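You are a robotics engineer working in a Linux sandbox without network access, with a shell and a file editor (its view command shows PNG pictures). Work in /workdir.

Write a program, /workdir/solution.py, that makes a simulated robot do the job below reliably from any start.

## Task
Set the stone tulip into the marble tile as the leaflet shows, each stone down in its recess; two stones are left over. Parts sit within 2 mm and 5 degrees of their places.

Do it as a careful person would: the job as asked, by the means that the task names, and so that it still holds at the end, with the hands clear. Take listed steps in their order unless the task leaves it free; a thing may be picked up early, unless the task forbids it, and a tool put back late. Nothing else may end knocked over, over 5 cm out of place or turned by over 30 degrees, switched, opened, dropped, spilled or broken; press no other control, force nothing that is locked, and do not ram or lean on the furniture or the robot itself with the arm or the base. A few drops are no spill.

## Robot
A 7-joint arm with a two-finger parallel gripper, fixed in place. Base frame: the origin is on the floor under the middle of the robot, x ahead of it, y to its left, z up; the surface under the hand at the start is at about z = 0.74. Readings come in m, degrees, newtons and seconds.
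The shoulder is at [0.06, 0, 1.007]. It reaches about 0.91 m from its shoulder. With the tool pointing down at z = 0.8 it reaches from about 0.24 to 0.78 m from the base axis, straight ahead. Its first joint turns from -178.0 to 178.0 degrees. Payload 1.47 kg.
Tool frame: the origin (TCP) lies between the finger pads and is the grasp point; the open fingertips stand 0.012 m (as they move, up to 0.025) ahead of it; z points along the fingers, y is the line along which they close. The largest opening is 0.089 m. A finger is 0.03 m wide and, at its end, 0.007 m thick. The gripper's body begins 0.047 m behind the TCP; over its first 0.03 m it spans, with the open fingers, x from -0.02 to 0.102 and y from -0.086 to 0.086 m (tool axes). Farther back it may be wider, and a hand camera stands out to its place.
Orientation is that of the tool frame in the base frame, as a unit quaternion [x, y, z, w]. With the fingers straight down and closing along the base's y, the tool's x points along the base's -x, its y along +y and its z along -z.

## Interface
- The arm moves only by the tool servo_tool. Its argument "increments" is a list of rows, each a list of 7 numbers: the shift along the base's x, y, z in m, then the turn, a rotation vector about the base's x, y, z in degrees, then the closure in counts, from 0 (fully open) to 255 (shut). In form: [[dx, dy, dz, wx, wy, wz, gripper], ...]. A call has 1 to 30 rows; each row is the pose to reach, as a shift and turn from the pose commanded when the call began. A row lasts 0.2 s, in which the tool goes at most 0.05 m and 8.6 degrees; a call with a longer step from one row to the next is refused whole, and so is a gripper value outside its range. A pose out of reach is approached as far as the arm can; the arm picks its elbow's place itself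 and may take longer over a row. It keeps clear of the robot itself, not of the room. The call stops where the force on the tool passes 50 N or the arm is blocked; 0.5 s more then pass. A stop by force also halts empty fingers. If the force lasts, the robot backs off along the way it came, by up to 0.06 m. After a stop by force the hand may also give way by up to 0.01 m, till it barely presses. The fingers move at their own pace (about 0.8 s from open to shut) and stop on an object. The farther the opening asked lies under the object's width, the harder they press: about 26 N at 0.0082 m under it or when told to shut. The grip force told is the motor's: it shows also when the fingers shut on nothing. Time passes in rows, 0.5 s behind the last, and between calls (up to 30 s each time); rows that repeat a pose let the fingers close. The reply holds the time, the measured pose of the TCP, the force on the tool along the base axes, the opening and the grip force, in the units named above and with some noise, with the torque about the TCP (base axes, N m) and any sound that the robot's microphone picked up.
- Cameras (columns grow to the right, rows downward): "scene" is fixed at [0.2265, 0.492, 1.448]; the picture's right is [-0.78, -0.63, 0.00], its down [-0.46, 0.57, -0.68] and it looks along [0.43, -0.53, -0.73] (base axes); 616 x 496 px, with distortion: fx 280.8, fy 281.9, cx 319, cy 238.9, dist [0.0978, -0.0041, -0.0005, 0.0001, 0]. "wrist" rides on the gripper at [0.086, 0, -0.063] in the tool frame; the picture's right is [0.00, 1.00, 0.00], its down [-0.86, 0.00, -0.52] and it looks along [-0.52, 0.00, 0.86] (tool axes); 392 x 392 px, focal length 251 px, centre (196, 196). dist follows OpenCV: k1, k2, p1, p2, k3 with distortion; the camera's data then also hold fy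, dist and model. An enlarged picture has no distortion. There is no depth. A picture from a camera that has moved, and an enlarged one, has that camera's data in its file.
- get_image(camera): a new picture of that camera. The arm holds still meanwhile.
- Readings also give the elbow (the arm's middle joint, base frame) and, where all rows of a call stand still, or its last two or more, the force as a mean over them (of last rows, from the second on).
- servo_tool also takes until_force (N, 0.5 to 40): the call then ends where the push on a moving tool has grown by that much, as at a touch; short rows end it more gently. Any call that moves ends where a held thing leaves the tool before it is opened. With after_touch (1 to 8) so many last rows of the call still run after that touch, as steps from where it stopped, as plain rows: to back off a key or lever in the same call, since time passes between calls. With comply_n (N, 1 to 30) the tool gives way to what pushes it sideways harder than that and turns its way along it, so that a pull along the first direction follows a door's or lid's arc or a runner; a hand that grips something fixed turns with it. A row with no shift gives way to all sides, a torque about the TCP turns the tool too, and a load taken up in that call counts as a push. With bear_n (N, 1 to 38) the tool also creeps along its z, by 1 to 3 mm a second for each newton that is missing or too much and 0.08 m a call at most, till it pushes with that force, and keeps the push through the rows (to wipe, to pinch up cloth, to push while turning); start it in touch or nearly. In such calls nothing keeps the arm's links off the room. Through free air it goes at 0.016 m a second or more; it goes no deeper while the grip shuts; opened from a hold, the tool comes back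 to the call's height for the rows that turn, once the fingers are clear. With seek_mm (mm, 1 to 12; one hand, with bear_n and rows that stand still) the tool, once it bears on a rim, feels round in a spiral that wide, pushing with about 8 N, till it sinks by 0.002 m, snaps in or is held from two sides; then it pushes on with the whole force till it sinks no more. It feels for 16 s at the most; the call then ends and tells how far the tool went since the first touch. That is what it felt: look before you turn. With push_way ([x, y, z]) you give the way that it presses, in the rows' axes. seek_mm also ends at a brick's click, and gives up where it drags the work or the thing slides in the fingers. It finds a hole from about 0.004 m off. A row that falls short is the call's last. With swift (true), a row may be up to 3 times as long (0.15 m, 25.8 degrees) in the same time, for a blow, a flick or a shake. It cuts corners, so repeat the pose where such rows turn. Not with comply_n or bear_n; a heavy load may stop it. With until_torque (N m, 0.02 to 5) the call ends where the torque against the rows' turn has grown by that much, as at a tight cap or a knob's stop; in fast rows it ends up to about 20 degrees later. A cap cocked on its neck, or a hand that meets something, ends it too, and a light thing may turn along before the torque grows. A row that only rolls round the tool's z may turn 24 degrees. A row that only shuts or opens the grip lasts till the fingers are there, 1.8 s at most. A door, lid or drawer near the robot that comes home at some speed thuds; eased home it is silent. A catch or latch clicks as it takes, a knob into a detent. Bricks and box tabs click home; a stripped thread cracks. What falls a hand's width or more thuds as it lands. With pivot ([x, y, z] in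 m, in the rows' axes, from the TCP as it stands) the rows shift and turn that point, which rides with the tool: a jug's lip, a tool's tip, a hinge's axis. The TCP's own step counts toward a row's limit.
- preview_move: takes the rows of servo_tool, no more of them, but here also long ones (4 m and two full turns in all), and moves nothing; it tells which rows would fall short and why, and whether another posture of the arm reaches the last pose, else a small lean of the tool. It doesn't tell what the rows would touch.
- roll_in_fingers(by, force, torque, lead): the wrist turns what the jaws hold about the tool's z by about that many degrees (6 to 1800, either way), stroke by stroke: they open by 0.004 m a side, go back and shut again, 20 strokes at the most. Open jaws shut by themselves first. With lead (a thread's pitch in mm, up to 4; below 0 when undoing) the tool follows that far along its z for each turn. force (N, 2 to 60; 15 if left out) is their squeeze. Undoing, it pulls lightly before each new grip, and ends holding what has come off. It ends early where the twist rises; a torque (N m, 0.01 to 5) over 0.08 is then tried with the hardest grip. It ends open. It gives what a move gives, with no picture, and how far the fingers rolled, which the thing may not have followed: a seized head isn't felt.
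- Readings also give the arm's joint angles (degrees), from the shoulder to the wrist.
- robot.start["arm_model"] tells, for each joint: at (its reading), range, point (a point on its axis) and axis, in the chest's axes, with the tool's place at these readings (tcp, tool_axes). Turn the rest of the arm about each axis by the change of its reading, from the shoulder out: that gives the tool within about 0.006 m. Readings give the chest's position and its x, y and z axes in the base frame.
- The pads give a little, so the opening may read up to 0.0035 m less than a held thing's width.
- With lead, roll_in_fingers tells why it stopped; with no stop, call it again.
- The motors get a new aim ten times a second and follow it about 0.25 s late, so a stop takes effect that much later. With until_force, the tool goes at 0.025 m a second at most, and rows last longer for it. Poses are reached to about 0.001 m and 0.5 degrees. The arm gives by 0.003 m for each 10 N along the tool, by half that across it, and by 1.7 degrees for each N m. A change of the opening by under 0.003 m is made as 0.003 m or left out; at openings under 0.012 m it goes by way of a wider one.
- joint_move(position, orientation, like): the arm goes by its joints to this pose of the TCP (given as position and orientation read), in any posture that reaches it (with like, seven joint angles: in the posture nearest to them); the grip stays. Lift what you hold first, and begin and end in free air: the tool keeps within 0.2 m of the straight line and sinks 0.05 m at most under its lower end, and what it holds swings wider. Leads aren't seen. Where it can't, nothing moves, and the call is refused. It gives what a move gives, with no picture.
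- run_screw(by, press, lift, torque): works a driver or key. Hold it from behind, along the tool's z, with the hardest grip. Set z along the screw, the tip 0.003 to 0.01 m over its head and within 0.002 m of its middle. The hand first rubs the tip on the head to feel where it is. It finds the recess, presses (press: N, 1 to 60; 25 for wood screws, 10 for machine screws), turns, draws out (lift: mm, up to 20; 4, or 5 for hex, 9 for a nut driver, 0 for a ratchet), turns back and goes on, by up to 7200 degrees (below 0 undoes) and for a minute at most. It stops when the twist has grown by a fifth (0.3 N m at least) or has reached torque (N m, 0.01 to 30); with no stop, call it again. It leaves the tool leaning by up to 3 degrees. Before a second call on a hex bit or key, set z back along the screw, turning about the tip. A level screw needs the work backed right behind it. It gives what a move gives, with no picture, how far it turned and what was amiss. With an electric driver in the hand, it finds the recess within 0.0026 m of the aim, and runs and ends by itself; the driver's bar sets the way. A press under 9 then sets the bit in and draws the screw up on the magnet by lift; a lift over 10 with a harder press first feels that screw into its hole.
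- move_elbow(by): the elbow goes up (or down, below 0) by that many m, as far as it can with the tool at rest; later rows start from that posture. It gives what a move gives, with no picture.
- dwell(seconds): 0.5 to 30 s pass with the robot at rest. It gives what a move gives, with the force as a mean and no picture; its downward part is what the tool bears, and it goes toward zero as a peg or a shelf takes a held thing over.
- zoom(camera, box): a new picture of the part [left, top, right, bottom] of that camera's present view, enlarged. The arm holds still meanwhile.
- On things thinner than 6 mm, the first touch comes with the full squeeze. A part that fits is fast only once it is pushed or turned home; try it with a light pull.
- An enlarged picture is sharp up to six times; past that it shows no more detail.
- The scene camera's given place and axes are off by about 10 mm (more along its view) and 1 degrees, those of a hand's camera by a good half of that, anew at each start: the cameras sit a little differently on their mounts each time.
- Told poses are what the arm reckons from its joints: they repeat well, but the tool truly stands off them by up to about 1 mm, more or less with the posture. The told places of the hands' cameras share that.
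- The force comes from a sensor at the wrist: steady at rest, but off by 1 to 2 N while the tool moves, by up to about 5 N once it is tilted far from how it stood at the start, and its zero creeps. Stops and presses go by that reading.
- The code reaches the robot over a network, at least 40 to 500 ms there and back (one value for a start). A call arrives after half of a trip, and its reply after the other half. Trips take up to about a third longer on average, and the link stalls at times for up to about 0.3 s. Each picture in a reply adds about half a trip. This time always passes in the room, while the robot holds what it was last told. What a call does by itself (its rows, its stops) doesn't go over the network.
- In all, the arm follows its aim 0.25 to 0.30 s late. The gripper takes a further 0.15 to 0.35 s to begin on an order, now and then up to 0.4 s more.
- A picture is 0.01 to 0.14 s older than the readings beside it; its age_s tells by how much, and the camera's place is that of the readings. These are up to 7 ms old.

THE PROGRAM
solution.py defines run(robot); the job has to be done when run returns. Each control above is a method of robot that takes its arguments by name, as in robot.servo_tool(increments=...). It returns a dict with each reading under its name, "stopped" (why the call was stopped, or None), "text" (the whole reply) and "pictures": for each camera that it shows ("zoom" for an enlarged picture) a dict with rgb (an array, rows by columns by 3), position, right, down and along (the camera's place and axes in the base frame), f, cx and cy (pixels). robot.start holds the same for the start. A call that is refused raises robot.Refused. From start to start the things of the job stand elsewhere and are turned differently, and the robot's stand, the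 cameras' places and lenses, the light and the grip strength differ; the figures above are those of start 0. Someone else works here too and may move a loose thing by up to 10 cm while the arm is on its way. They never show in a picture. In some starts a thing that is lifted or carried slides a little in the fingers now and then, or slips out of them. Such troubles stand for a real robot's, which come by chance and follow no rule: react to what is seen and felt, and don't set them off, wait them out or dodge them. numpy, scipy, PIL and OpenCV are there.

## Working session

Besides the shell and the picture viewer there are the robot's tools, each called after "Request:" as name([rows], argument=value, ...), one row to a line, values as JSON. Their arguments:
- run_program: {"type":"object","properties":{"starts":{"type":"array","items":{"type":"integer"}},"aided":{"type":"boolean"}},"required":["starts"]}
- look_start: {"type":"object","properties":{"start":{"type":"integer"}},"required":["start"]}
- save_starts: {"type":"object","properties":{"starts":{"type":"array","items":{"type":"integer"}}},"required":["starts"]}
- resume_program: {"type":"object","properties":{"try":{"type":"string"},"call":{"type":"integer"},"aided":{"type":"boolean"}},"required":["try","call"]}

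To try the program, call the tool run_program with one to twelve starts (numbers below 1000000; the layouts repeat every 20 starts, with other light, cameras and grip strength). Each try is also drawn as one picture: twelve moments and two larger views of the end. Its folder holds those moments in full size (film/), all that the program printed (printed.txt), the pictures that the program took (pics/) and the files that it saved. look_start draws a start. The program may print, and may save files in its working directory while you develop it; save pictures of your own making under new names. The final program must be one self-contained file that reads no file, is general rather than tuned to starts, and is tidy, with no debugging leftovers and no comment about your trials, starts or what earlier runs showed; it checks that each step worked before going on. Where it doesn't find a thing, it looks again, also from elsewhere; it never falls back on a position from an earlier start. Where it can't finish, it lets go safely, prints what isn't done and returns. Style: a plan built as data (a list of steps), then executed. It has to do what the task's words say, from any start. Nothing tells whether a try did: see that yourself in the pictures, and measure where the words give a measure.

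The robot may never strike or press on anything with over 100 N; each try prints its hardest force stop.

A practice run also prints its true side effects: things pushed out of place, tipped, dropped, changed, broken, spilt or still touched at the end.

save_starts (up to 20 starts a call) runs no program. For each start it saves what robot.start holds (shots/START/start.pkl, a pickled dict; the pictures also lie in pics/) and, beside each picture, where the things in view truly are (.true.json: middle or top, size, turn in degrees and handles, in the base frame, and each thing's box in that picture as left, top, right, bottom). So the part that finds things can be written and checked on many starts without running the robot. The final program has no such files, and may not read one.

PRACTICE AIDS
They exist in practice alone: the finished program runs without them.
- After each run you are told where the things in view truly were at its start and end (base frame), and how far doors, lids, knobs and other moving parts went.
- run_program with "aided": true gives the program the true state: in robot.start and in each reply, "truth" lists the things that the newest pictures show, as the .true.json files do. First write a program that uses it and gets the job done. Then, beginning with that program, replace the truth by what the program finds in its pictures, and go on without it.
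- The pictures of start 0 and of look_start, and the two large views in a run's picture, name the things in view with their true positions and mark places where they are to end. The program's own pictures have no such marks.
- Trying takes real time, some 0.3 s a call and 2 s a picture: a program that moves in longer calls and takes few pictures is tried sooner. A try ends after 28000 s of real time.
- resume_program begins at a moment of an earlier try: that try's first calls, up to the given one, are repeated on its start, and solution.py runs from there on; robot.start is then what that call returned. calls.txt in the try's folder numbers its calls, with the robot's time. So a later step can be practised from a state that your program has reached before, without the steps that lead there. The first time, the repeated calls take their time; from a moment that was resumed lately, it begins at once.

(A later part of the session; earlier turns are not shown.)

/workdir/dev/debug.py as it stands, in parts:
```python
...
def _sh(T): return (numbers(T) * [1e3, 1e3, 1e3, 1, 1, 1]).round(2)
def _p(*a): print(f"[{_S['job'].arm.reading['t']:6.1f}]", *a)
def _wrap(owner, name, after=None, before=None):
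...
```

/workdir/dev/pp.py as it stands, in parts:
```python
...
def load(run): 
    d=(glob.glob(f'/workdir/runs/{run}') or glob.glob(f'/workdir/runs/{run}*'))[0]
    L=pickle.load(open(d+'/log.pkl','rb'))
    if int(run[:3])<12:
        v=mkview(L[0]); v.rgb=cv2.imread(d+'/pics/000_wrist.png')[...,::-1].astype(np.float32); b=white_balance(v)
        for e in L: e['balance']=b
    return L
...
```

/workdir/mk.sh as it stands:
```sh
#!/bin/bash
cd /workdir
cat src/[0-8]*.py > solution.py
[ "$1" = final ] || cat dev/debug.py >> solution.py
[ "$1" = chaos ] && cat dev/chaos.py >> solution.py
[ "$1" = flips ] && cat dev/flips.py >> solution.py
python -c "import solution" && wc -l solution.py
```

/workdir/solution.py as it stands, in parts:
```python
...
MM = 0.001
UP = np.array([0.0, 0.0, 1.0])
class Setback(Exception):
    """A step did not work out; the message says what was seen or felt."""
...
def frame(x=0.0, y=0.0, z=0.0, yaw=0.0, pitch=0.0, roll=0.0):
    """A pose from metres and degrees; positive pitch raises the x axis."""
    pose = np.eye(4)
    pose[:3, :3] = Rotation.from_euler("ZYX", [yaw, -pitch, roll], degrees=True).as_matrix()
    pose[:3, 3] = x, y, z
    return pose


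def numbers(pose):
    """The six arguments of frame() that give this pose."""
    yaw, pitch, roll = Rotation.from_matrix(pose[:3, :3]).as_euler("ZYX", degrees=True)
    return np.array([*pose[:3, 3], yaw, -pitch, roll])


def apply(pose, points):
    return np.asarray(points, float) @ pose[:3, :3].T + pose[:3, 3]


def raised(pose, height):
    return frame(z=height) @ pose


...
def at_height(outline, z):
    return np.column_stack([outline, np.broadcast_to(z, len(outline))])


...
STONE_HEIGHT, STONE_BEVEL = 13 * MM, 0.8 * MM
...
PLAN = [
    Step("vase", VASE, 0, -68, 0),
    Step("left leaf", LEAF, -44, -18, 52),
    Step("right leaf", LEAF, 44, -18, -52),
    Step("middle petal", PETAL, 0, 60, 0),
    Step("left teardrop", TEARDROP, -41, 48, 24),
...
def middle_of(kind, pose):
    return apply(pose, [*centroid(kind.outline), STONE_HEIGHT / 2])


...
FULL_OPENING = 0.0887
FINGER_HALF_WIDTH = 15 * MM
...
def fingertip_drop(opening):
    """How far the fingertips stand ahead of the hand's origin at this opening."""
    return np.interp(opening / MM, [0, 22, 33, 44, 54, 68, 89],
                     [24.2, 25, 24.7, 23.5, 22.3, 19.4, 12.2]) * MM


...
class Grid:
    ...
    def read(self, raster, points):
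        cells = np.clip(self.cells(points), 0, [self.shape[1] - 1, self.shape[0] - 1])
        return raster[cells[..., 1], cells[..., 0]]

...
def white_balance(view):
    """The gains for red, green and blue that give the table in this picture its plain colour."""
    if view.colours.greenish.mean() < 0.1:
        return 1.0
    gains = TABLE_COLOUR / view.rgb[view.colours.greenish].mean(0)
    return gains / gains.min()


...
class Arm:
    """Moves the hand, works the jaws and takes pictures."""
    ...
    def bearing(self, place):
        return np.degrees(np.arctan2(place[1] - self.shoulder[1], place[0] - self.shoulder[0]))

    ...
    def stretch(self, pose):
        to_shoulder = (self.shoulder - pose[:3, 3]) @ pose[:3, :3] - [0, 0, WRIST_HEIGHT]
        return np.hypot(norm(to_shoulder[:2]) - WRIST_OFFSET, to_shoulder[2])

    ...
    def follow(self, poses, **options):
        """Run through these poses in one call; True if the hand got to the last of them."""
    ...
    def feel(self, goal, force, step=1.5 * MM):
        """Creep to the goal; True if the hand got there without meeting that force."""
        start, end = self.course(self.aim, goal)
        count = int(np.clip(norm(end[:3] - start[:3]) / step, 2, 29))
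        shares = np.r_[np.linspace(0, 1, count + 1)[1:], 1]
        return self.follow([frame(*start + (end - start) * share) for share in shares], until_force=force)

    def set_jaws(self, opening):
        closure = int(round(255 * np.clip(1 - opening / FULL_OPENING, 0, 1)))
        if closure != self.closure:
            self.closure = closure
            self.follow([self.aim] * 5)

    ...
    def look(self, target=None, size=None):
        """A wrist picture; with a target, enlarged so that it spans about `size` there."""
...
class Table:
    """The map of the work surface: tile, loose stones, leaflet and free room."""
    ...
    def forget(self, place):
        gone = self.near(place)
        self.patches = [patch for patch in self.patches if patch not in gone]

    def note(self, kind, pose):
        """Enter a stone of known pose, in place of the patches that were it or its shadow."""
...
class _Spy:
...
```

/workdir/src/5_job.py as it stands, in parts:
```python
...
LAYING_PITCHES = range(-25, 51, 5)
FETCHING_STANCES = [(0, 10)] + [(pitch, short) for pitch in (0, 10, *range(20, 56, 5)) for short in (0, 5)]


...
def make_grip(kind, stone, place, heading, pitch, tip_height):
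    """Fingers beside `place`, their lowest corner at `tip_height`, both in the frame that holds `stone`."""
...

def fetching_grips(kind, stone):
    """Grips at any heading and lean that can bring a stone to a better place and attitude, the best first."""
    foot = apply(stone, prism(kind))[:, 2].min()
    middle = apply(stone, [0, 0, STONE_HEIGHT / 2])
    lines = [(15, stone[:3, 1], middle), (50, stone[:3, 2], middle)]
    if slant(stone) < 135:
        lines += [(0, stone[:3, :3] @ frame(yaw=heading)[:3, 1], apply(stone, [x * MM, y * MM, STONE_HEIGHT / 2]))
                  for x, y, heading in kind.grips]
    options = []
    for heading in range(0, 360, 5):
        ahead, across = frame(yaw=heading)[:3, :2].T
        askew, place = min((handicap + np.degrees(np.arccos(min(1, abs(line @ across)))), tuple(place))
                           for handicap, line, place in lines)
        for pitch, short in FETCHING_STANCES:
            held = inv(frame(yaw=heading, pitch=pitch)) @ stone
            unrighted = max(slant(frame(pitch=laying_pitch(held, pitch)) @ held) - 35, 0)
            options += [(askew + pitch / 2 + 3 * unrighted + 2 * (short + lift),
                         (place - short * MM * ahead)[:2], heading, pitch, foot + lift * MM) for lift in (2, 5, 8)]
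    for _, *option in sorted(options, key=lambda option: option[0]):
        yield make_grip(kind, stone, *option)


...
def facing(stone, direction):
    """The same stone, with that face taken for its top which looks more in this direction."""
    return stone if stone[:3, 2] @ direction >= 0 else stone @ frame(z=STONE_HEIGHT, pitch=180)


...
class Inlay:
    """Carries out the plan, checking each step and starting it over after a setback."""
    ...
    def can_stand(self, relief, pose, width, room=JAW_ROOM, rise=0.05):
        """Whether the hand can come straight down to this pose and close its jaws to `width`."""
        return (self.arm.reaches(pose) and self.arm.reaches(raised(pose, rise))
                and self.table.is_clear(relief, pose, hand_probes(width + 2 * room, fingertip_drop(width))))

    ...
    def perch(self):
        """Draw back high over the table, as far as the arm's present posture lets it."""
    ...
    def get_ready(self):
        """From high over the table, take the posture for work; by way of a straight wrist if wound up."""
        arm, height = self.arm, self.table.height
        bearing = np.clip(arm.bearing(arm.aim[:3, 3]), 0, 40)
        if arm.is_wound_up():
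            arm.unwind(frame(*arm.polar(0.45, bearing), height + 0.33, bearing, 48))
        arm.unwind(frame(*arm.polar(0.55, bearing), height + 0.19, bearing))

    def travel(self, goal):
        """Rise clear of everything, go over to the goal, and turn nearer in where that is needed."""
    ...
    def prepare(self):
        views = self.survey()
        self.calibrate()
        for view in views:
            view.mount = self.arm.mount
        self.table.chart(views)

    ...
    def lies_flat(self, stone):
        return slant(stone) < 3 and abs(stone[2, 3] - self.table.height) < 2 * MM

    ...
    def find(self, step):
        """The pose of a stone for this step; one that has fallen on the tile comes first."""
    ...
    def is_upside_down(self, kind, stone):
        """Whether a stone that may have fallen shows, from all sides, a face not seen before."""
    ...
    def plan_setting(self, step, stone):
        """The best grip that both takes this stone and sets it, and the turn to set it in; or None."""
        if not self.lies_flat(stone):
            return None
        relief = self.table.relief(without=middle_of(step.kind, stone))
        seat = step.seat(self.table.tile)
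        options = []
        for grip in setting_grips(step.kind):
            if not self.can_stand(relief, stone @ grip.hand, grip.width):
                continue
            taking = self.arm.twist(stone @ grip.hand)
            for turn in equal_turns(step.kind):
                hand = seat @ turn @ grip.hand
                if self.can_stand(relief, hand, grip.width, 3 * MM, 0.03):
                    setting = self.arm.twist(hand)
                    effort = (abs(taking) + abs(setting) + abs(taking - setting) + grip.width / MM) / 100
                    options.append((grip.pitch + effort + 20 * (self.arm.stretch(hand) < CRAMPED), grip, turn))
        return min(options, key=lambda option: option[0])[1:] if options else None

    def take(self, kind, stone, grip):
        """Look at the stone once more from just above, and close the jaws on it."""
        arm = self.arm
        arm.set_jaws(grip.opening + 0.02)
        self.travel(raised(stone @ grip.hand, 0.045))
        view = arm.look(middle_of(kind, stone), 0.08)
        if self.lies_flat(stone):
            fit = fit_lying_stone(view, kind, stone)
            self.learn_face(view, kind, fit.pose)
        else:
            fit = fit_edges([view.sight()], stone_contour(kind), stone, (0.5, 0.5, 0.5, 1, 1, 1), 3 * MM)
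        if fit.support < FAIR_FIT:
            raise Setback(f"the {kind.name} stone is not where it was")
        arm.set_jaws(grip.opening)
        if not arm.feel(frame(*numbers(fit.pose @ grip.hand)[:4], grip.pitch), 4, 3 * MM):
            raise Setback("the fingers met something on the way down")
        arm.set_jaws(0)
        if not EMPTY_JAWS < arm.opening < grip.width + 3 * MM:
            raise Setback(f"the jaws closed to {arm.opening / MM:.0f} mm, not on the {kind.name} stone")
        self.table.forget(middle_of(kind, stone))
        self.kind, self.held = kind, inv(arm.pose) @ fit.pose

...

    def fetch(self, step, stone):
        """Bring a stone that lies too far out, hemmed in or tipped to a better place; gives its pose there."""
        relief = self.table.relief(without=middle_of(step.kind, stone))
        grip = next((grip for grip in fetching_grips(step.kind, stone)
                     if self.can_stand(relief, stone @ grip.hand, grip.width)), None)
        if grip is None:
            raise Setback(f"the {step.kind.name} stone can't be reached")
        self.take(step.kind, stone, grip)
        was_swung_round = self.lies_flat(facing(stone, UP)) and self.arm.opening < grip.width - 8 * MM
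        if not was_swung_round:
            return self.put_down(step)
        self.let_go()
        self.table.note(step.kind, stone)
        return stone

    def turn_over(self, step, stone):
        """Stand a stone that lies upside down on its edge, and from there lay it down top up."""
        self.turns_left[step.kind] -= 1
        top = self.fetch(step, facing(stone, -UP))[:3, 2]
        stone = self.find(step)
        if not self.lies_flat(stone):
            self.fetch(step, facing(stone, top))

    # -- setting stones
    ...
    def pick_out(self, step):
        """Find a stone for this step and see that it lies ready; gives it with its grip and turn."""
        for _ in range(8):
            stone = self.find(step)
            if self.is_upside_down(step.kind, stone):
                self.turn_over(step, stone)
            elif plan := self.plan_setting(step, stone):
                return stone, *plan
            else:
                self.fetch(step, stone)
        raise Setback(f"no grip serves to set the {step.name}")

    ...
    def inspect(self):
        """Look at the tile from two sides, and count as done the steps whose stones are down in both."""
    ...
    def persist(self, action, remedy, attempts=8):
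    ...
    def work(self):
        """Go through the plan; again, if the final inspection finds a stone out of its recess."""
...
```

View /tmp/z200.png

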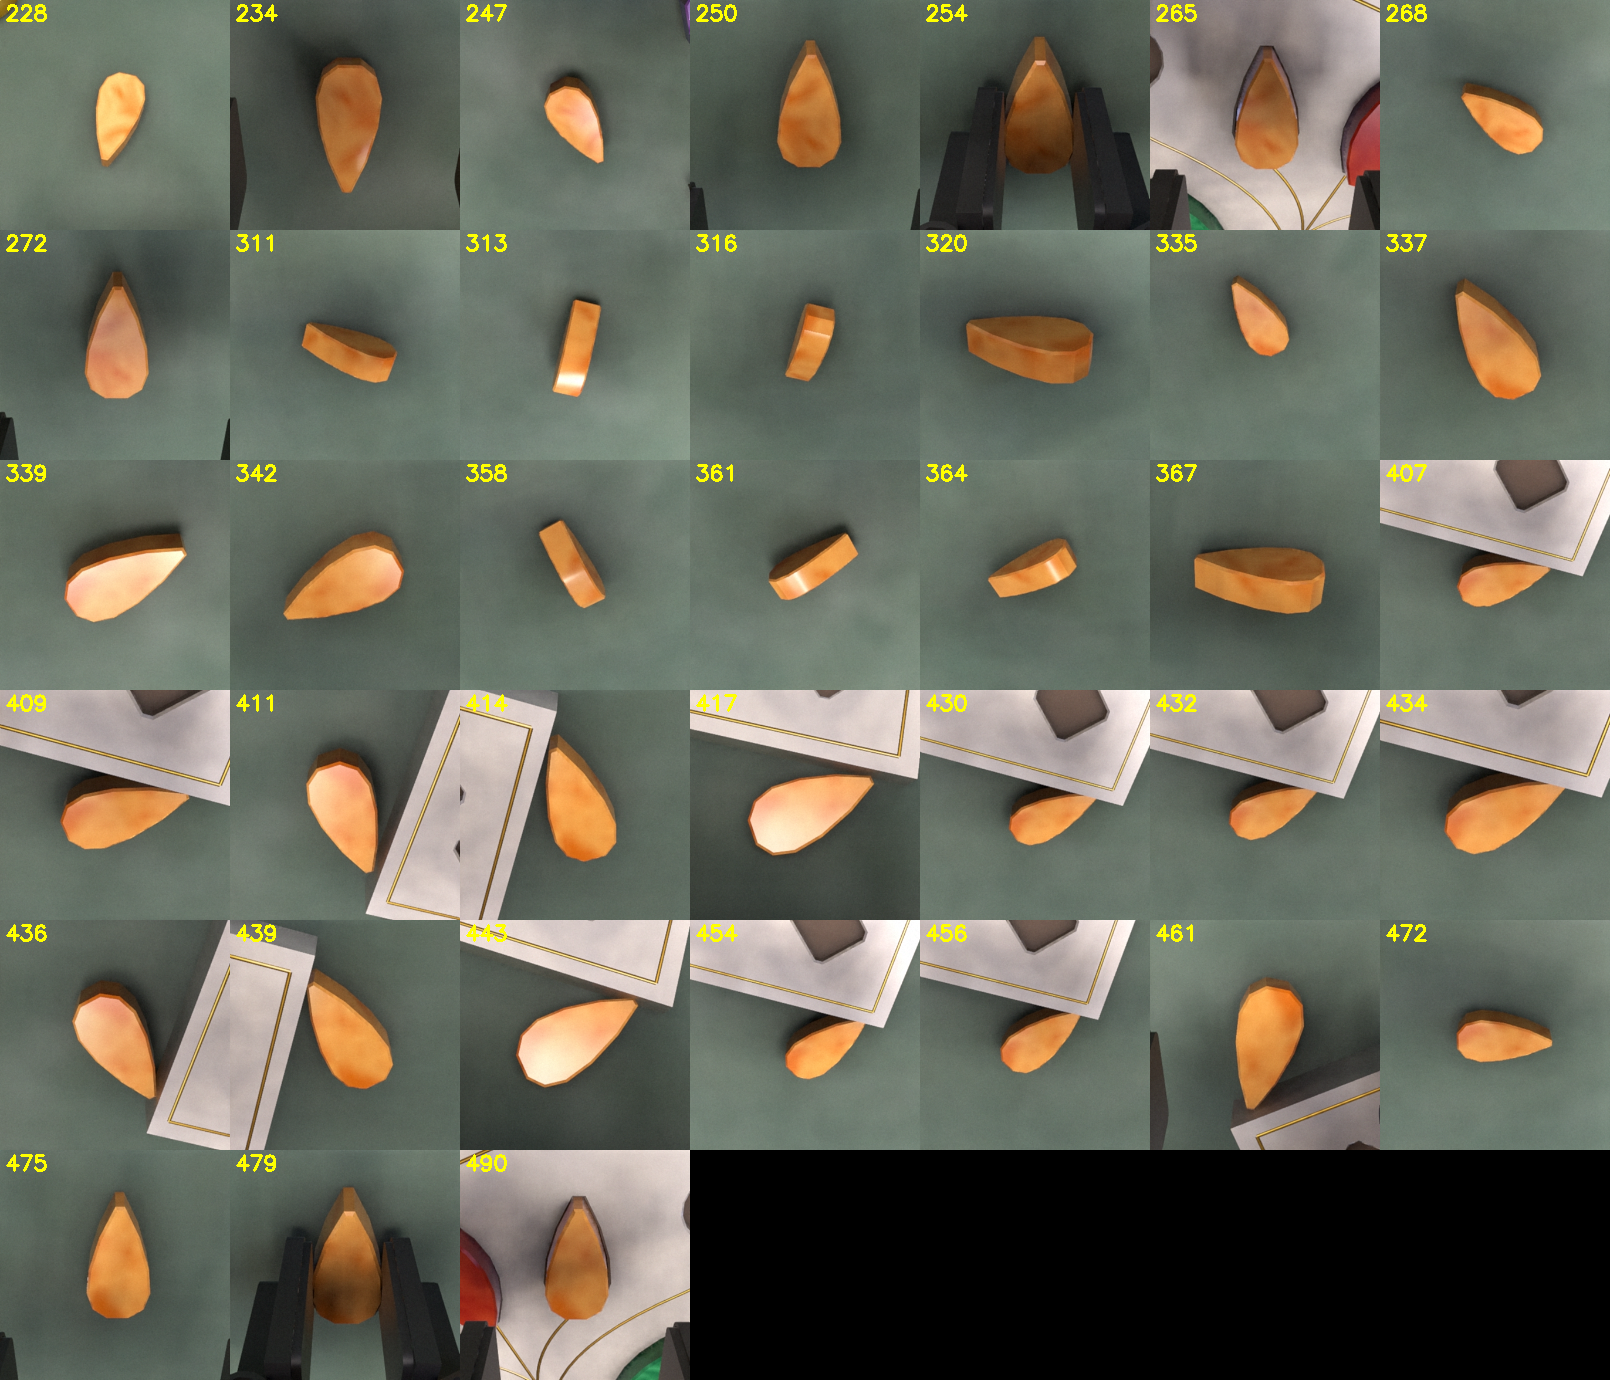

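```bash
cd /workdir && ls dev; cat dev/resume*.py 2>/dev/null | head -60; grep -n "zoom\|get_image" runs/034_start200/calls.txt | awk '$2>560 && $2<900' | cut -d: -f2 | tr '\n' ';'
```

```text
base.py
brief.sh
chaos.py
col.py
debug.py
faces.py
faces2.py
faces3.py
faces4.py
fk.py
flips.py
gaps.py
held6.py
ins.py
kin.py
leaf.py
meas.py
mont.py
odd.sh
off.py
pp.py
seg.py
t1.py
t2.py
t_att.py
t_cast.py
t_chart.py
t_chart2.py
t_col.py
t_exam.py
t_far.py
t_hand.py
t_held.py
t_miss.py
t_odd.py
t_odd2.py
t_wb.py
truth.py
yel.json
273 568.6 s zoom;276 577.3 s zoom;290 609.6 s zoom;292 611.9 s zoom;294 616.5 s zoom;297 625.5 s zoom;301 641.5 s zoom;312 673.3 s zoom;314 678.6 s zoom;317 688.3 s zoom;320 695.5 s zoom;333 726.5 s get_image;335 728.4 s get_image;337 730.2 s get_image;339 731.9 s get_image;341 733.9 s get_image;343 736.4 s get_image;345 738.5 s get_image;347 741.5 s get_image;350 750.5 s get_image;351 750.8 s zoom;352 751.4 s zoom;355 759.6 s get_image;356 760.0 s zoom;358 764.8 s zoom;360 766.8 s zoom;362 771.5 s zoom;365 780.5 s zoom;368 789.6 s zoom;380 819.4 s zoom;382 821.4 s zoom;384 823.5 s zoom;386 828.1 s zoom;389 837.1 s zoom;392 847.8 s zoom;403 871.8 s zoom;405 873.9 s zoom;409 885.3 s zoom;
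```

```bash
cd /workdir && cat dev/t_far.py dev/base.py dev/chaos.py; ls runs | grep -v "^03[234]" | tail -12; diff <(cat src/[0-8]*.py dev/debug.py) runs/029_start55/solution.py | tail -60
```

```text
exec(open('/workdir/dev/t_exam.py').read().split("if __name__=='__main__':\n  sup")[0])
L=load('025_start105')
ref=L[32]; T=table_of(ref); vs=[mkview(e) for e in L[:8]]
for v in vs: v.mount=ref['mount']
T.chart(vs)
arm=Arm.__new__(Arm); arm.shoulder=np.array([.06,0,1.007])
job=Inlay.__new__(Inlay); job.arm=arm; job.table=T; job.held=None
pts=T.grid.points(0)[...,:2]; lf=pts[(T.leaflet>0)&(T.leaflet<.01)]
print('leaflet foot', lf[lf[:,1].argmin()], lf[lf[:,1].argmax()])
for stone in (frame(.89275,.02548,T.height,18.77), frame(.922,.0438,T.height,122.8)):
    relief=T.relief(without=middle_of(PETAL,stone))
    print(T.height, [(p.kind.name,p.middle.round(3)) for p in T.near(stone[:2,3],.16)])
    n=0
    for g in fetching_grips(PETAL,stone):
        h=stone@g.hand
        r=arm.reaches(h) and arm.reaches(raised(h,.05))
        if r:
            pr=apply(h,hand_probes(g.width+2*JAW_ROOM,fingertip_drop(g.width))); bad=pr[:,2]<=T.grid.read(relief,pr)
            print('w %.0f pitch %d twist %.0f stretch %.3f'%(g.width*1e3,g.pitch,arm.twist(h),arm.stretch(h)),'CLEAR' if not bad.any() else pr[bad][0].round(3))
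            n+=1
            if n>7: break
import numpy as np, pickle, cv2
from scipy.spatial.transform import Rotation as Rot
def pose(az,psi,tilt=0):
    return Rot.from_euler('z',az,degrees=True)*Rot.from_euler('y',-tilt,degrees=True)*Rot.from_euler('z',psi,degrees=True)*Rot.from_quat([1,0,0,0])
class A:
    def __init__(s,robot):
        s.r=robot; s.P=np.array(robot.start['position']); s.R=Rot.from_quat(robot.start['orientation']); s.g=0; s.log=[]
    def show(s,r,tag=''):
        e=(np.array(r['position'])-s.P)*1000; w=(Rot.from_quat(r['orientation'])*s.R.inv()).as_rotvec(degrees=True)
        print(tag,'t',r['t'],r['position'],'err',e.round(1),w.round(2),'q',r['joint angles'],'F',r['ft_force'],'w',r['width'],r['grip_force'],r['stopped'])
        s.last=r
    def go(s,p,Rn=None,g=None,tag='',step=0.04,hold=1,**k):
        if Rn is None: Rn=s.R
        if g is not None: s.g=g
        d=np.array(p)-s.P; w=(Rn*s.R.inv()).as_rotvec(degrees=True)
        n=int(max(np.ceil(np.linalg.norm(d)/step),np.ceil(np.linalg.norm(w)/7),1))
        rows=[[*(d*k/n),*(w*k/n),s.g] for k in range(1,n+1)]
        r=s.r.servo_tool(increments=[[float(v) for v in x] for x in rows+rows[-1:]*hold],**k)
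        s.P=np.array(p,float); s.R=Rn
        s.show(r,tag)
        if r['stopped']: print(r['text']); s.P=np.array(r['position'])
        return r
    def jm(s,p,R,like):
        r=s.r.joint_move(position=[float(v) for v in p],orientation=[float(v) for v in R.as_quat()],like=like)
        s.P=np.array(p,float); s.R=R; s.show(r,'jm'); return r
    def pic(s,tag,box=None):
        r=s.r.get_image(camera='wrist') if box is None else s.r.zoom(camera='wrist',box=[int(b) for b in box])
        p=r['pictures']['wrist' if box is None else 'zoom']
        s.log.append(dict(tag=tag,pic=p,box=box,pos=s.last['position'],quat=s.last['orientation'],q=s.last['joint angles'],truth=r.get('truth')))
        return p
    def zoomat(s,tag,X,size):
        c=s.last; R=Rot.from_quat(c['orientation']); 
        v=R.inv().apply(np.array(X)-c['position'])-[0.086,0,-0.063]
        z=v@[-0.5157,0,0.8568]; u=196+251*v[1]/z; w=196+251*(v@[-0.8568,0,-0.5157])/z
        u=np.clip(u,size/2,392-size/2); w=np.clip(w,size/2,392-size/2)
        return s.pic(tag,[u-size/2,w-size/2,u+size/2,w+size/2])
    def save(s): pickle.dump(s.log,open('log.pkl','wb'))

# ======== practice only: let stones fall over the tile to exercise the recovery ========
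_aim = Inlay.aim_at_recess
def _chaos(j, step, turn):
    rng = _S.setdefault('rng', np.random.default_rng(int(abs(j.table.tile[0, 3]) * 1e7)))
    done = _S.setdefault('dropped', set())
    if step.name not in done and rng.random() < 0.5:
        done.add(step.name)
        goal = raised(step.seat(j.table.tile) @ turn @ inv(j.held), CARRY_HEIGHT - TILE_HEIGHT + RECESS_DEPTH)
        sc = rng.choice([0.008, 0.03, 0.06])
        goal = frame(*rng.normal(size=2) * sc) @ goal @ frame(yaw=rng.normal() * 20)
        if j.arm.reaches(goal):
            j.travel(goal)
            _p('CHAOS drop', step.name, _sh(inv(j.table.tile) @ j.arm.pose @ j.held))
            j.arm.set_jaws(j.arm.opening + 0.006); j.arm.set_jaws(0)
            raise Setback('chaos')
    return _aim(j, step, turn)
Inlay.aim_at_recess = _chaos
025_start106
025_start107
025_start108
025_start109
026_start50
027_start55
028_start109
029_start55
030_start50
031_start100
035_start206
036_start206
<     for v, _ in sights:
<         pts = v.project(apply(r.pose, model(apply(inv(r.pose), v.camera[:3, 3]))[0]))
<         _LOG[v.n]['fits'].append(dict(pose=r.pose, guess=guess, support=r.support, pts=pts.astype(np.float32), patch=search))
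<     if not search and 'calibrate' not in who:
<         w = [x for x in who if x in ('take', 'aim_at_recess', 'inspect', 'recover', 'shows_down', 'measure_held', 'locate_tile')]; w = [x.replace('aim_at_recess', 'insert').replace('locate_tile', 'fit_tile') for x in w]
<         if 'inspect' in w and 'shows_down' in w and (_S.get('step') is not None and _S['step'].name not in _LOG[v.n]['filled'] or r.support > .6 and norm(_sh(inv(guess) @ r.pose)[:2]) < 0.9): return
<         _p(f' pic{v.n}', '/'.join(w), 'd', _sh(inv(guess) @ r.pose), 'sup %.2f' % r.support, ('held %s' % _sh(inv(v.hand) @ r.pose)) if 'measure_held' in w else '')
< _wrap(globals(), 'fit_edges', _fit)
< _wrap(globals(), 'search_lying_stone', lambda r, v, k, *a: _p(f' pic{v.n} lying', k.name, _sh(r.pose), 'sup %.2f' % r.support))
< _wrap(globals(), 'search_any_attitude', lambda r, v, o, k: _p(f' pic{v[0].n} ATTITUDE', k.name, _sh(r.pose), 'SUP %.2f' % r.support))
< _wrap(globals(), 'calibrated_mount', lambda r, v, t, h: _p('calib', len(v), _sh(inv(v[0].mount) @ r[0]), _sh(r[1]), 'misfit %.2f' % (r[2] * 1e3), h))
< def _follow(ok, arm, poses, **k):
<     r = arm.reading
<     if not ok: _p('  stop', (r['stopped'] or 'SHORT')[:70], 'err', ((arm.pose - poses[-1])[:3, 3] * 1e3).round(1), 'F', r['ft_force'], 'w', r['width'], '' if 'until_force' in k else r['joint angles'])
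<     if 'sound' in r['text'] or 'heard' in r['text']: _p('  SOUND', [l for l in r['text'].split('\n') if 'sound' in l or 'heard' in l])
< _wrap(Arm, 'follow', _follow)
< _wrap(Arm, 'unwind', lambda r, arm, *a: _p('  unwind', arm.reading['joint angles'], arm.reading['stopped']))
< _wrap(Table, 'chart', lambda r, t, v: _p('chart', ' '.join(f"{p.kind.name[:3]}({p.middle[0]:.3f},{p.middle[1]:.3f};{p.doubt:.1f})" for p in t.patches), 'leaflet', t.leaflet.max()))
< _wrap(Inlay, 'set_stone', before=lambda j, s: _p('STEP', s.name))
< _wrap(Inlay, 'take', lambda r, j, k, st, g, **kw: _p(' took w', j.arm.opening, 'of %.4f' % g.width, 'grip', _sh(g.hand), 'pitch %.0f' % g.pitch, 'r %.3f' % j.arm.distance(st[:3, 3]), 'q', j.arm.reading['joint angles']))
< _wrap(Inlay, 'take', before=lambda j, k, st, g: g.pitch + slant(st) > 20 and _p(' GRIP w %.0f pitch %d twist %.0f z %.1f' % (g.width * 1e3, g.pitch, j.arm.twist(st @ g.hand), (apply(st @ g.hand, [-FINGER_HALF_WIDTH, 0, -fingertip_drop(g.width)])[2] - j.table.height) * 1e3)))
< _wrap(Inlay, 'fetch', before=lambda j, s, st: _p(' FETCH r %.3f' % j.arm.distance(st[:3, 3])))
< _wrap(Inlay, 'perch', before=lambda j: _p(' PERCH', j.arm.reading['joint angles']))
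< _wrap(Inlay, 'press_home', before=lambda j, s: _p(' PRESS_HOME'))
< _wrap(Inlay, 'inspect', lambda r, j: _p(' inspected', len(j.table.filled), [s.name for s in j.table.empty][:3]))
< _wrap(Inlay, 'put_down', lambda r, j, s: _p(' PUT DOWN', _sh(j.arm.pose)))
< _wrap(Inlay, 'shows_down', before=lambda j, v, s: _S.update(step=s))
< def _true(j, kind, pose):
<     T = [t for t in (_S.get('truth') or []) if kind.name in t['name'] and norm(np.array(t['centre'][:2]) - pose[:2, 3]) < .02]
<     return [t['tilt'] for t in T]
< _wrap(globals(), 'likeness', lambda r, k, a, b: _S.setdefault('like', []).append(round(float(r), 2)))
< _wrap(Inlay, 'is_upside_down', lambda r, j, k, st: _S.get('like') and _p(' FACE', k.name, 'UPSIDE DOWN' if r else 'ok', _S.pop('like'), 'true tilt', _true(j, k, st)))
< _wrap(Inlay, 'turn_over', before=lambda j, s, st: _p(' TURN_OVER', s.name))
< _run = run
1629,1635c1555,1571
<     job = _S['job'] = Inlay(_Spy(robot))
<     try:
<         job.run()
<     finally:
<         _pk.dump(_LOG, open('log.pkl', 'wb'))
<         if job.table.tile is not None: print('TILE', _sh(job.table.tile), 'pictures', len(_LOG), 'cpu %.0f' % _tm.process_time())
<         print('.\n' * 0 + ' ' * 2600)
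---
>     arm = Arm.__new__(Arm)
>     arm.robot = robot; arm.reading = robot.start; arm.aim = arm.pose; arm.closure = 255
>     arm.shoulder = np.array([0.06, 0, 1.007])
>     start = raised(arm.aim, 0.04)
>     def glide(goal):
>         for _ in range(2):
>             try:
>                 arm.glide(goal, 0.12); return 'ok'
>             except Setback as e:
>                 why = str(e)[:40]
>         return why
>     print(arm.reading['joint angles'], 'twist %.0f' % arm.twist(start))
>     print(glide(start), arm.reading['joint angles'])
>     q = arm.reading['joint angles']
>     b = arm.bearing(start[:3, 3])
>     twist = np.clip(arm.twist(start) + 80 * np.sign(q[4]), -100, 100)
>     print(glide(frame(*arm.polar(0.56, b), start[2, 3] + 0.03, b + twist, -25)), twist, arm.reading['joint angles'], arm.opening)
```

```bash
cd /workdir && cp -r src src_v4 && python - <<'E'
import re
p='src/5_job.py'
s=open(p).read()
s=s.replace('''FETCHING_STANCES = [(0, 10)] + [(pitch, short) for pitch in (0, 10, *range(20, 56, 5)) for short in (0, 5)]
''','''FETCHING_STANCES = ([(pitch, short) for pitch in (0, 10, *range(20, 56, 5)) for short in (0, 5)]
                    + [(0, 10)] + [(55, short) for short in range(8, 24, 3)])       # degrees, and mm short of the place
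''')
s=s.replace('''def fetching_grips(kind, stone):
    """Grips at any heading and lean that can bring a stone to a better place and attitude, the best first."""
''','''def fetching_grips(kind, stone, slack):
    """Grips at any heading and lean that can bring a stone to a better place and attitude.

    The best come first; those that are worse by more than `slack` (about degrees askew) are left out.
    """
''')
s=s.replace('''            options += [(askew + pitch / 2 + 3 * unrighted + 2 * (short + lift),
                         (place - short * MM * ahead)[:2], heading, pitch, foot + lift * MM) for lift in (2, 5, 8)]
    for _, *option in sorted(options, key=lambda option: option[0]):
        yield make_grip(kind, stone, *option)
''','''            flaw = askew + pitch / 2 + 3 * unrighted + 2 * short + 10 * max(short - 10, 0)
            options += [(flaw + 2 * lift, (place - short * MM * ahead)[:2], heading, pitch, foot + lift * MM)
                        for lift in (2, 5, 8)]
    options.sort(key=lambda option: option[0])
    return (make_grip(kind, stone, *option) for flaw, *option in options if flaw <= options[0][0] + slack)
''')
s=s.replace('''    def take(self, kind, stone, grip):
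''','''    def plan_fetching(self, kind, stone, slack=np.inf):
        """The best grip that can take this stone at all; or None."""
        relief = self.table.relief(without=middle_of(kind, stone))
        return next((grip for grip in fetching_grips(kind, stone, slack)
                     if self.can_stand(relief, stone @ grip.hand, grip.width)), None)

    def take(self, kind, stone, grip):
''')
s=s.replace('''        relief = self.table.relief(without=middle_of(step.kind, stone))
        grip = next((grip for grip in fetching_grips(step.kind, stone)
                     if self.can_stand(relief, stone @ grip.hand, grip.width)), None)
        if grip is None:
''','''        grip = self.plan_fetching(step.kind, stone)
        if grip is None:
''')
s=s.replace('''        self.turns_left[step.kind] -= 1
        top = self.fetch(step, facing(stone, -UP))[:3, 2]
        stone = self.find(step)
''','''        top = self.fetch(step, facing(stone, -UP))[:3, 2]
        if top[2] > -0.9:
            self.turns_left[step.kind] -= 1
        stone = self.find(step)
''')
s=s.replace('''            if self.is_upside_down(step.kind, stone):
                self.turn_over(step, stone)
            elif plan := self.plan_setting(step, stone):
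                return stone, *plan
            else:
                self.fetch(step, stone)
''','''            upside_down = self.is_upside_down(step.kind, stone)
            if upside_down and self.plan_fetching(step.kind, facing(stone, -UP), slack=20):
                self.turn_over(step, stone)
            elif not upside_down and (plan := self.plan_setting(step, stone)):
                return stone, *plan
            else:
                self.fetch(step, stone)
''')
open(p,'w').write(s)
E
cat > dev/resume.py <<'E'

# ======== practice only: go on from a resumed moment ========
def run(robot):
    import pickle
    first = pickle.load(open('/workdir/shots/0/start.pkl', 'rb')) if False else None
    r = robot.get_image(camera='wrist')
    start = dict(robot.start); start.update(r)
    start.setdefault('chest position', [0.0001, 0.0, 1.007])
    start['arm_model'] = {'point': [[0.06, 0, 0]]}
    spy = _Spy(robot); spy.start = start
    job = _S['job'] = Inlay(spy)
    job.arm.closure = int(round(255 * (1 - job.arm.opening / FULL_OPENING)))
    try:
        job.perch(); job.get_ready()
        job.arm.balance = 1.0
        job.arm.balance = white_balance(job.arm.look())
        job.prepare()
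        job.inspect()
        RESUME_HOOK(job)
        job.work()
    finally:
        _pk.dump(_LOG, open('log.pkl', 'wb'))
        print(' ' * 2600)
E
./mk.sh && cat dev/resume.py >> solution.py && cat >> solution.py <<'E'
def RESUME_HOOK(job):
    job.work = lambda: job.persist(partial(job.set_stone, PLAN[2]), job.recover, 3)
E
python - <<'E'
import pickle
s=pickle.load(open('/workdir/shots/6/start.pkl','rb')); print(s['arm_model']['point'][0], s['chest position'])
import solution as S, numpy as np
arm=S.Arm.__new__(S.Arm); arm.shoulder=np.array([.06,0,1.007])
job=S.Inlay.__new__(S.Inlay); job.arm=arm; T=job.table=S.Table(); T.tile=S.frame(.499,.171,.758,-169); job.held=None
st=S.frame(.786,.53,.74,126)
g=job.plan_fetching(S.LEAF,st); print(g and (S.numbers(g.hand).round(4),g.width,g.pitch,arm.stretch(st@g.hand)))
E
```

```text
1646 solution.py
[0.06, 0.0, 0.0] [-0.0001, 0.0001, 1.0069]
(array([  0.  ,   0.03,   0.03, -91.  ,  55.  ,   0.  ]), np.float64(0.019996953903127772), 55, np.float64(0.6433508026961282))
```

Request:
resume_program(try="034_start206", call=85)

```text
start 206: the program ran to its end; ended at 449 s after 122 calls; force stops 0; side effects: none; picture: runs/037_start206/film.png
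truly, at the start (base frame, m): marble tile middle [0.499, 0.171, 0.749], turned -169.0 degrees; blue vase stone middle [0.562, 0.401, 0.746], turned 73.0 degrees; green leaf stone middle [0.657, 0.003, 0.746], turned -103.0 degrees; green leaf stone middle [0.731, 0.516, 0.746], turned 120.0 degrees; red petal stone middle [0.716, -0.219, 0.746], turned 55.0 degrees; orange teardrop stone middle [0.682, 0.306, 0.747], turned -13.0 degrees; orange teardrop stone middle [0.644, -0.06, 0.747], turned -54.0 degrees; teal round stone middle [0.772, -0.03, 0.746], turned -124.0 degrees; teal round stone middle [0.475, 0.455, 0.746], turned 138.0 degrees; purple square stone middle [0.538, 0.333, 0.746], turned 159.0 degrees; purple square stone middle [0.576, -0.083, 0.746], turned 53.0 degrees
truly, at the end (base frame, m): marble tile middle [0.499, 0.171, 0.749], turned -169.0 degrees; blue vase stone middle [0.486, 0.238, 0.759], turned -169.0 degrees; green leaf stone middle [0.801, 0.543, 0.747], turned 123.0 degrees; red petal stone middle [0.716, -0.219, 0.746], turned 55.0 degrees; orange teardrop stone middle [0.682, 0.306, 0.747], turned -13.0 degrees; teal round stone middle [0.772, -0.03, 0.746], turned -124.0 degrees; teal round stone middle [0.475, 0.455, 0.746], turned 138.0 degrees; purple square stone middle [0.538, 0.333, 0.746], turned 159.0 degrees; sealed bead pot middle [1.01, 0.62, 0.779], turned -90.0 degrees
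```

```bash
cd /workdir && grep -v unwind runs/037_start206/printed.txt | cut -c1-200 | head -50
```

```text
[ 197.8]  PERCH [41.2, 74.9, -6.4, 47.9, -3.9, 18.0, 15.0]
[ 229.3] chart tea(0.769,-0.025;0.0) gre(0.778,0.530;0.1) ora(0.642,-0.058;0.1) tea(0.470,0.458;0.2) red(1.020,-0.270;0.2) blu(0.490,0.238;0.2) red(0.716,-0.211;0.3) ora(0.676,0.307;0.3) yel(0.713,0.4
[ 267.4] calib 6 [ 2.94 -2.27 -6.79  0.61  0.2  -0.26] [ 498.62  172.09  758.09 -168.83   -0.      0.  ] misfit 0.50 None
[ 283.3]   stop stopped in row 13: the force on the tool changed by as much as was ask err [ 0.5  0.3 10.5] F [-0.3, -0.2, 0.7] w 0.0104 
[ 283.3] calib 6 [ 2.95 -2.08 -7.24  0.62  0.2  -0.26] [ 498.6   172.08  758.59 -168.83   -0.      0.  ] misfit 0.51 0.7586218181818182
[ 283.3] chart tea(0.772,-0.028;0.1) gre(0.783,0.530;0.1) ora(0.642,-0.060;0.2) blu(0.489,0.238;0.2) tea(0.472,0.456;0.2) red(1.018,-0.277;0.2) red(0.716,-0.215;0.3) ora(0.678,0.304;0.3) yel(0.716,0.4
[ 292.2]  pic15 inspect/fit_tile d [-0.05 -0.22 -0.    0.01 -0.    0.  ] sup 0.83 
[ 301.0]  pic17 inspect/fit_tile d [-0.14  0.58 -0.    0.02 -0.   -0.  ] sup 0.82 
[ 301.0]  inspected 2 ['right leaf', 'middle petal', 'left teardrop']
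[ 301.0] STEP right leaf
[ 309.7]  pic20 lying green leaf [784.5  531.34 740.47 125.19   0.     0.02] sup 0.83
[ 309.7]  FETCH r 0.899
[ 309.7]  GRIP w 20 pitch 55 twist -1 z 4.9
[ 313.9]  PERCH [31.3, 60.8, 1.9, 72.0, -36.7, -3.5, 32.8]
[ 325.9]  pic21 take d [ 0.09 -0.45  0.37  0.38  0.   -0.03] sup 0.83 
[ 333.6]   stop stopped in row 2: the held thing left the tool; the commanded pose is  err [0.  0.5 0.1] F [-0.2, -0.1, 0.6] w 0.0 [36.8, 85.8, -1.8, 37.8, -1.7, 1.5, 4.0]
Setback: the jaws closed to 0 mm, not on the green leaf stone.
[ 337.1]  PERCH [36.8, 85.8, -1.8, 37.7, -1.7, 1.6, 4.0]
[ 368.2] chart gre(0.800,0.543;0.1) tea(0.771,-0.027;0.1) tea(0.475,0.456;0.2) red(0.716,-0.217;0.3) ora(0.679,0.304;0.3) ora(0.645,-0.060;0.4) pur(0.578,-0.082;0.5) pur(0.539,0.333;0.5) red(1.016,-0.
[ 376.4]  pic30 recover/inspect/fit_tile d [-1.03 -0.23 -0.   -0.86 -0.    0.  ] sup 0.90 
[ 376.4]  pic31 recover/inspect/shows_down d [-0.83 -0.87 -0.01 -1.31 -0.   -0.  ] sup 0.69 
[ 385.4]  pic32 recover/inspect/fit_tile d [-0.2   0.38 -0.01  0.04 -0.   -0.  ] sup 0.89 
[ 385.4]  inspected 2 ['right leaf', 'middle petal', 'left teardrop']
[ 385.4] chart gre(0.800,0.543;0.1) tea(0.771,-0.027;0.1) tea(0.475,0.456;0.2) red(0.716,-0.217;0.3) ora(0.679,0.304;0.3) ora(0.645,-0.060;0.4) pur(0.578,-0.082;0.5) pur(0.539,0.333;0.5) red(1.016,-0.
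[ 385.4] STEP right leaf
[ 395.2]  pic34 lying green leaf [800.47 544.35 740.67 122.71  -0.02  -0.  ] sup 0.84
[ 395.2]  FETCH r 0.919
Setback: the green leaf stone can't be reached.
[ 398.6]  PERCH [7.4, 79.4, 49.3, 55.7, -40.4, 15.3, -17.7]
[ 424.3] chart gre(0.800,0.543;0.0) tea(0.472,0.456;0.2) tea(0.770,-0.027;0.2) pur(0.576,-0.082;0.5) pur(0.537,0.334;0.5) red(0.715,-0.217;0.5) ora(0.680,0.303;0.6) ora(0.641,-0.062;0.7) yel(0.717,0.4
[ 432.9]  pic43 recover/inspect/fit_tile d [ 1.61  0.01 -0.   -0.86 -0.    0.  ] sup 0.89 
[ 432.9]  pic44 recover/inspect/shows_down d [-0.88 -0.75 -0.01 -1.1  -0.   -0.  ] sup 0.68 
[ 441.8]  pic45 recover/inspect/fit_tile d [-0.07  0.21 -0.    0.05 -0.   -0.  ] sup 0.89 
[ 441.8]  inspected 2 ['right leaf', 'middle petal', 'left teardrop']
[ 441.8] chart gre(0.800,0.543;0.0) tea(0.472,0.456;0.2) tea(0.770,-0.027;0.2) pur(0.576,-0.082;0.5) pur(0.537,0.334;0.5) red(0.715,-0.217;0.5) ora(0.680,0.303;0.6) ora(0.641,-0.062;0.7) yel(0.717,0.4
[ 441.8] STEP right leaf
[ 448.9]  pic47 lying green leaf [799.75 544.6  740.66 122.85  -0.    -0.01] sup 0.84
[ 448.9]  FETCH r 0.919
Setback: the green leaf stone can't be reached.
                                                                                                                                                                                                        
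```

```bash
cd /workdir && python - <<'E'
p='src/5_job.py'
s=open(p).read()
s=s.replace('''FETCHING_STANCES = ([(pitch, short) for pitch in (0, 10, *range(20, 56, 5)) for short in (0, 5)]
                    + [(0, 10)] + [(55, short) for short in range(8, 24, 3)])       # degrees, and mm short of the place
''','''FETCHING_STANCES = [(0, 10)] + [(pitch, short) for pitch in (0, 10, *range(20, 56, 5)) for short in (0, 5)]
''')
s=s.replace('''            flaw = askew + pitch / 2 + 3 * unrighted + 2 * short + 10 * max(short - 10, 0)
            options += [(flaw + 2 * lift, (place - short * MM * ahead)[:2], heading, pitch, foot + lift * MM)
                        for lift in (2, 5, 8)]
''','''            options += [(askew + pitch / 2 + 3 * unrighted + 2 * (short + lift),
                         (place - short * MM * ahead)[:2], heading, pitch, foot + lift * MM) for lift in (2, 5, 8)]
''')
s=s.replace('''    def fetch(self, step, stone):
''','''    def drag(self, kind, stone):
        """Rest the fingertips on a stone that no grip reaches, and draw it nearer; gives its pose there."""
        arm, table = self.arm, self.table
        top = apply(stone, at_height(0.85 * kind.outline, STONE_HEIGHT))
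        relief = table.relief(without=middle_of(kind, stone))
        poses = [frame(*spot, arm.bearing(spot) + twist, pitch) @ frame(FINGER_HALF_WIDTH, 0, fingertip_drop(0))
                 for spot in np.linspace(top.mean(0), min(top, key=arm.distance), 8)
                 for twist in (0, 20, -20) for pitch in (45, 55, 60)]
        pose = next((pose for pose in poses if self.can_stand(relief, pose, 0, 0)), None)
        if pose is None or not self.lies_flat(stone):
            raise Setback(f"the {kind.name} stone can't be reached")
        self.travel(raised(pose, 0.03))
        arm.set_jaws(0)
        if arm.feel(raised(pose, -6 * MM), 3, MM):
            raise Setback(f"the fingers did not meet the {kind.name} stone")
        way = -0.05 * frame(yaw=arm.bearing(stone[:3, 3]))[:3, 0]
        arm.follow([frame(*step) @ arm.aim for step in np.linspace(0, way, 25)], bear_n=5, push_way=[0, 0, -1])
        table.forget(middle_of(kind, stone))
        stone = frame(*way) @ stone
        table.note(kind, stone)
        return stone

    def fetch(self, step, stone):
''')
s=s.replace('''        if grip is None:
            raise Setback(f"the {step.kind.name} stone can't be reached")
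''','''        if grip is None:
            return self.drag(step.kind, stone)
''')
open(p,'w').write(s)
E
cat >> dev/debug.py <<'E'
_wrap(Inlay, 'drag', lambda r, j, k, st: _p(' DRAGGED', _sh(j.arm.pose), j.arm.reading['ft_force'], j.arm.reading['joint angles']), before=lambda j, k, st: _p(' DRAG', _sh(st)))
E
./mk.sh && cat dev/resume.py >> solution.py && cat >> solution.py <<'E'
def RESUME_HOOK(job):
    job.work = lambda: job.persist(partial(job.set_stone, PLAN[2]), job.recover, 3)
E
```

```text
1667 solution.py
```

Request:
resume_program(try="034_start206", call=85)

```text
start 206: the program ran to its end; ended at 446 s after 106 calls; force stops 0; side effects: none; picture: runs/038_start206/film.png
truly, at the start (base frame, m): marble tile middle [0.499, 0.171, 0.749], turned -169.0 degrees; blue vase stone middle [0.562, 0.401, 0.746], turned 73.0 degrees; green leaf stone middle [0.657, 0.003, 0.746], turned -103.0 degrees; green leaf stone middle [0.731, 0.516, 0.746], turned 120.0 degrees; red petal stone middle [0.716, -0.219, 0.746], turned 55.0 degrees; orange teardrop stone middle [0.682, 0.306, 0.747], turned -13.0 degrees; orange teardrop stone middle [0.644, -0.06, 0.747], turned -54.0 degrees; teal round stone middle [0.772, -0.03, 0.746], turned -124.0 degrees; teal round stone middle [0.475, 0.455, 0.746], turned 138.0 degrees; purple square stone middle [0.538, 0.333, 0.746], turned 159.0 degrees; purple square stone middle [0.576, -0.083, 0.746], turned 53.0 degrees
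truly, at the end (base frame, m): marble tile middle [0.499, 0.171, 0.749], turned -169.0 degrees; blue vase stone middle [0.486, 0.238, 0.759], turned -169.0 degrees; green leaf stone middle [0.538, 0.197, 0.759], turned -117.0 degrees; green leaf stone middle [0.452, 0.18, 0.759], turned 139.0 degrees; red petal stone middle [0.716, -0.219, 0.746], turned 55.0 degrees; orange teardrop stone middle [0.682, 0.306, 0.747], turned -13.0 degrees; teal round stone middle [0.772, -0.03, 0.746], turned -124.0 degrees; teal round stone middle [0.475, 0.455, 0.746], turned 138.0 degrees; purple square stone middle [0.538, 0.333, 0.746], turned 159.0 degrees; yellow petal stone middle [0.72, 0.43, 0.746], turned -75.0 degrees
```

```bash
cd /workdir && grep -v "unwind\|chart" runs/038_start206/printed.txt | cut -c1-220 | sed -n 7,50p
```

```text
[ 305.9]  inspected 2 ['right leaf', 'middle petal', 'left teardrop']
[ 305.9] STEP right leaf
[ 314.6]  pic20 lying green leaf [784.33 531.28 740.56 125.2   -0.     0.01] sup 0.82
[ 314.6]  FETCH r 0.898
[ 314.6]  DRAG [784.33 531.28 740.56 125.2   -0.     0.01]
[ 314.6]  PERCH [31.2, 60.9, 2.1, 71.9, -36.5, -3.3, 32.4]
[ 337.3]   stop stopped in row 29: the force on the tool changed by as much as was ask err [1.2 0.1 5.7] F [0.2, 0.3, 1.2] w 0.0 
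[ 343.1]  DRAGGED [723.8  486.6  778.2   36.21  60.47   0.34] [1.4, 0.9, 5.5] [35.9, 71.5, 0.1, 69.3, -1.3, -21.4, 0.9]
[ 343.1]  PERCH [35.9, 71.5, 0.1, 69.3, -1.3, -21.4, 0.9]
[ 345.1]   stop SHORT err [ 0.4 -0.1 -4.6] F [-0.3, 0.0, 0.9] w 0.0 [35.8, 61.3, 0.3, 76.5, -1.3, -17.8, 0.9]
[ 361.7]  pic22 lying green leaf [743.76 501.6  740.54 125.16  -0.     0.02] sup 0.83
[ 361.7]  FETCH r 0.848
[ 361.7]  GRIP w 20 pitch 40 twist -1 z 1.9
[ 365.2]  PERCH [36.4, 51.7, -0.5, 91.5, -2.5, -12.9, 2.6]
[ 375.9]  pic23 take d [-0.18 -0.6   0.42  0.35  0.    0.02] sup 0.87 
[ 384.3]  took w 0.02 of 0.0200 grip [  0.01   4.54  30.73 -90.16  40.02   0.  ] pitch 40 r 0.848 q [36.4, 75.3, -0.2, 47.2, -1.0, 17.4, 1.8]
[ 395.9]   stop stopped in row 18: the force on the tool changed by as much as was ask err [ 0.5  0.2 12.2] F [-0.8, 0.1, 1.4] w 0.02 
[ 398.1]  PUT DOWN [438.9  379.6  771.9   45.12  39.93   0.13]
[ 398.1]  PERCH [45.1, 29.0, -0.2, 141.7, -0.5, -30.8, 0.3]
[ 412.1]  pic25 lying green leaf [442.09 382.98 740.87 134.93  -0.     0.06] sup 0.79
[ 416.5]  pic26 take d [-0.13 -0.33 -0.02 -0.   -0.    0.  ] sup 0.81 
[ 425.5]  took w 0.02 of 0.0200 grip [  0.     0.    30.73 -90.    -0.     0.  ] pitch 0 r 0.541 q [42.6, 29.5, 2.4, 111.6, -1.7, 39.0, 1.2]
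[ 425.5]  pic27 measure_held d [-0.86 -0.15 -0.07  0.02 -0.   -0.04] sup 0.81 held [ -0.13   0.07 -30.82  90.03  -0.11   0.07]
[ 431.4]  pic28 insert/fit_tile d [-0.25 -0.21 -0.05 -0.06 -0.01 -0.  ] sup 0.83 
[ 431.4]  pic29 insert/measure_held d [ 0.01  0.03 -0.07 -0.11  0.   -0.05] sup 0.88 held [ -0.16   0.09 -30.89  89.92  -0.11   0.02]
[ 439.6]   stop stopped in row 27: the force on the tool changed by as much as was ask err [0.3 0.3 8. ] F [-0.3, 0.1, 0.9] w 0.02 
[ 445.9]  pic30 shows_down d [-0.41 -0.1  -0.   -0.07  0.   -0.  ] sup 0.93 
                                                                                                                                                                                                                            
```

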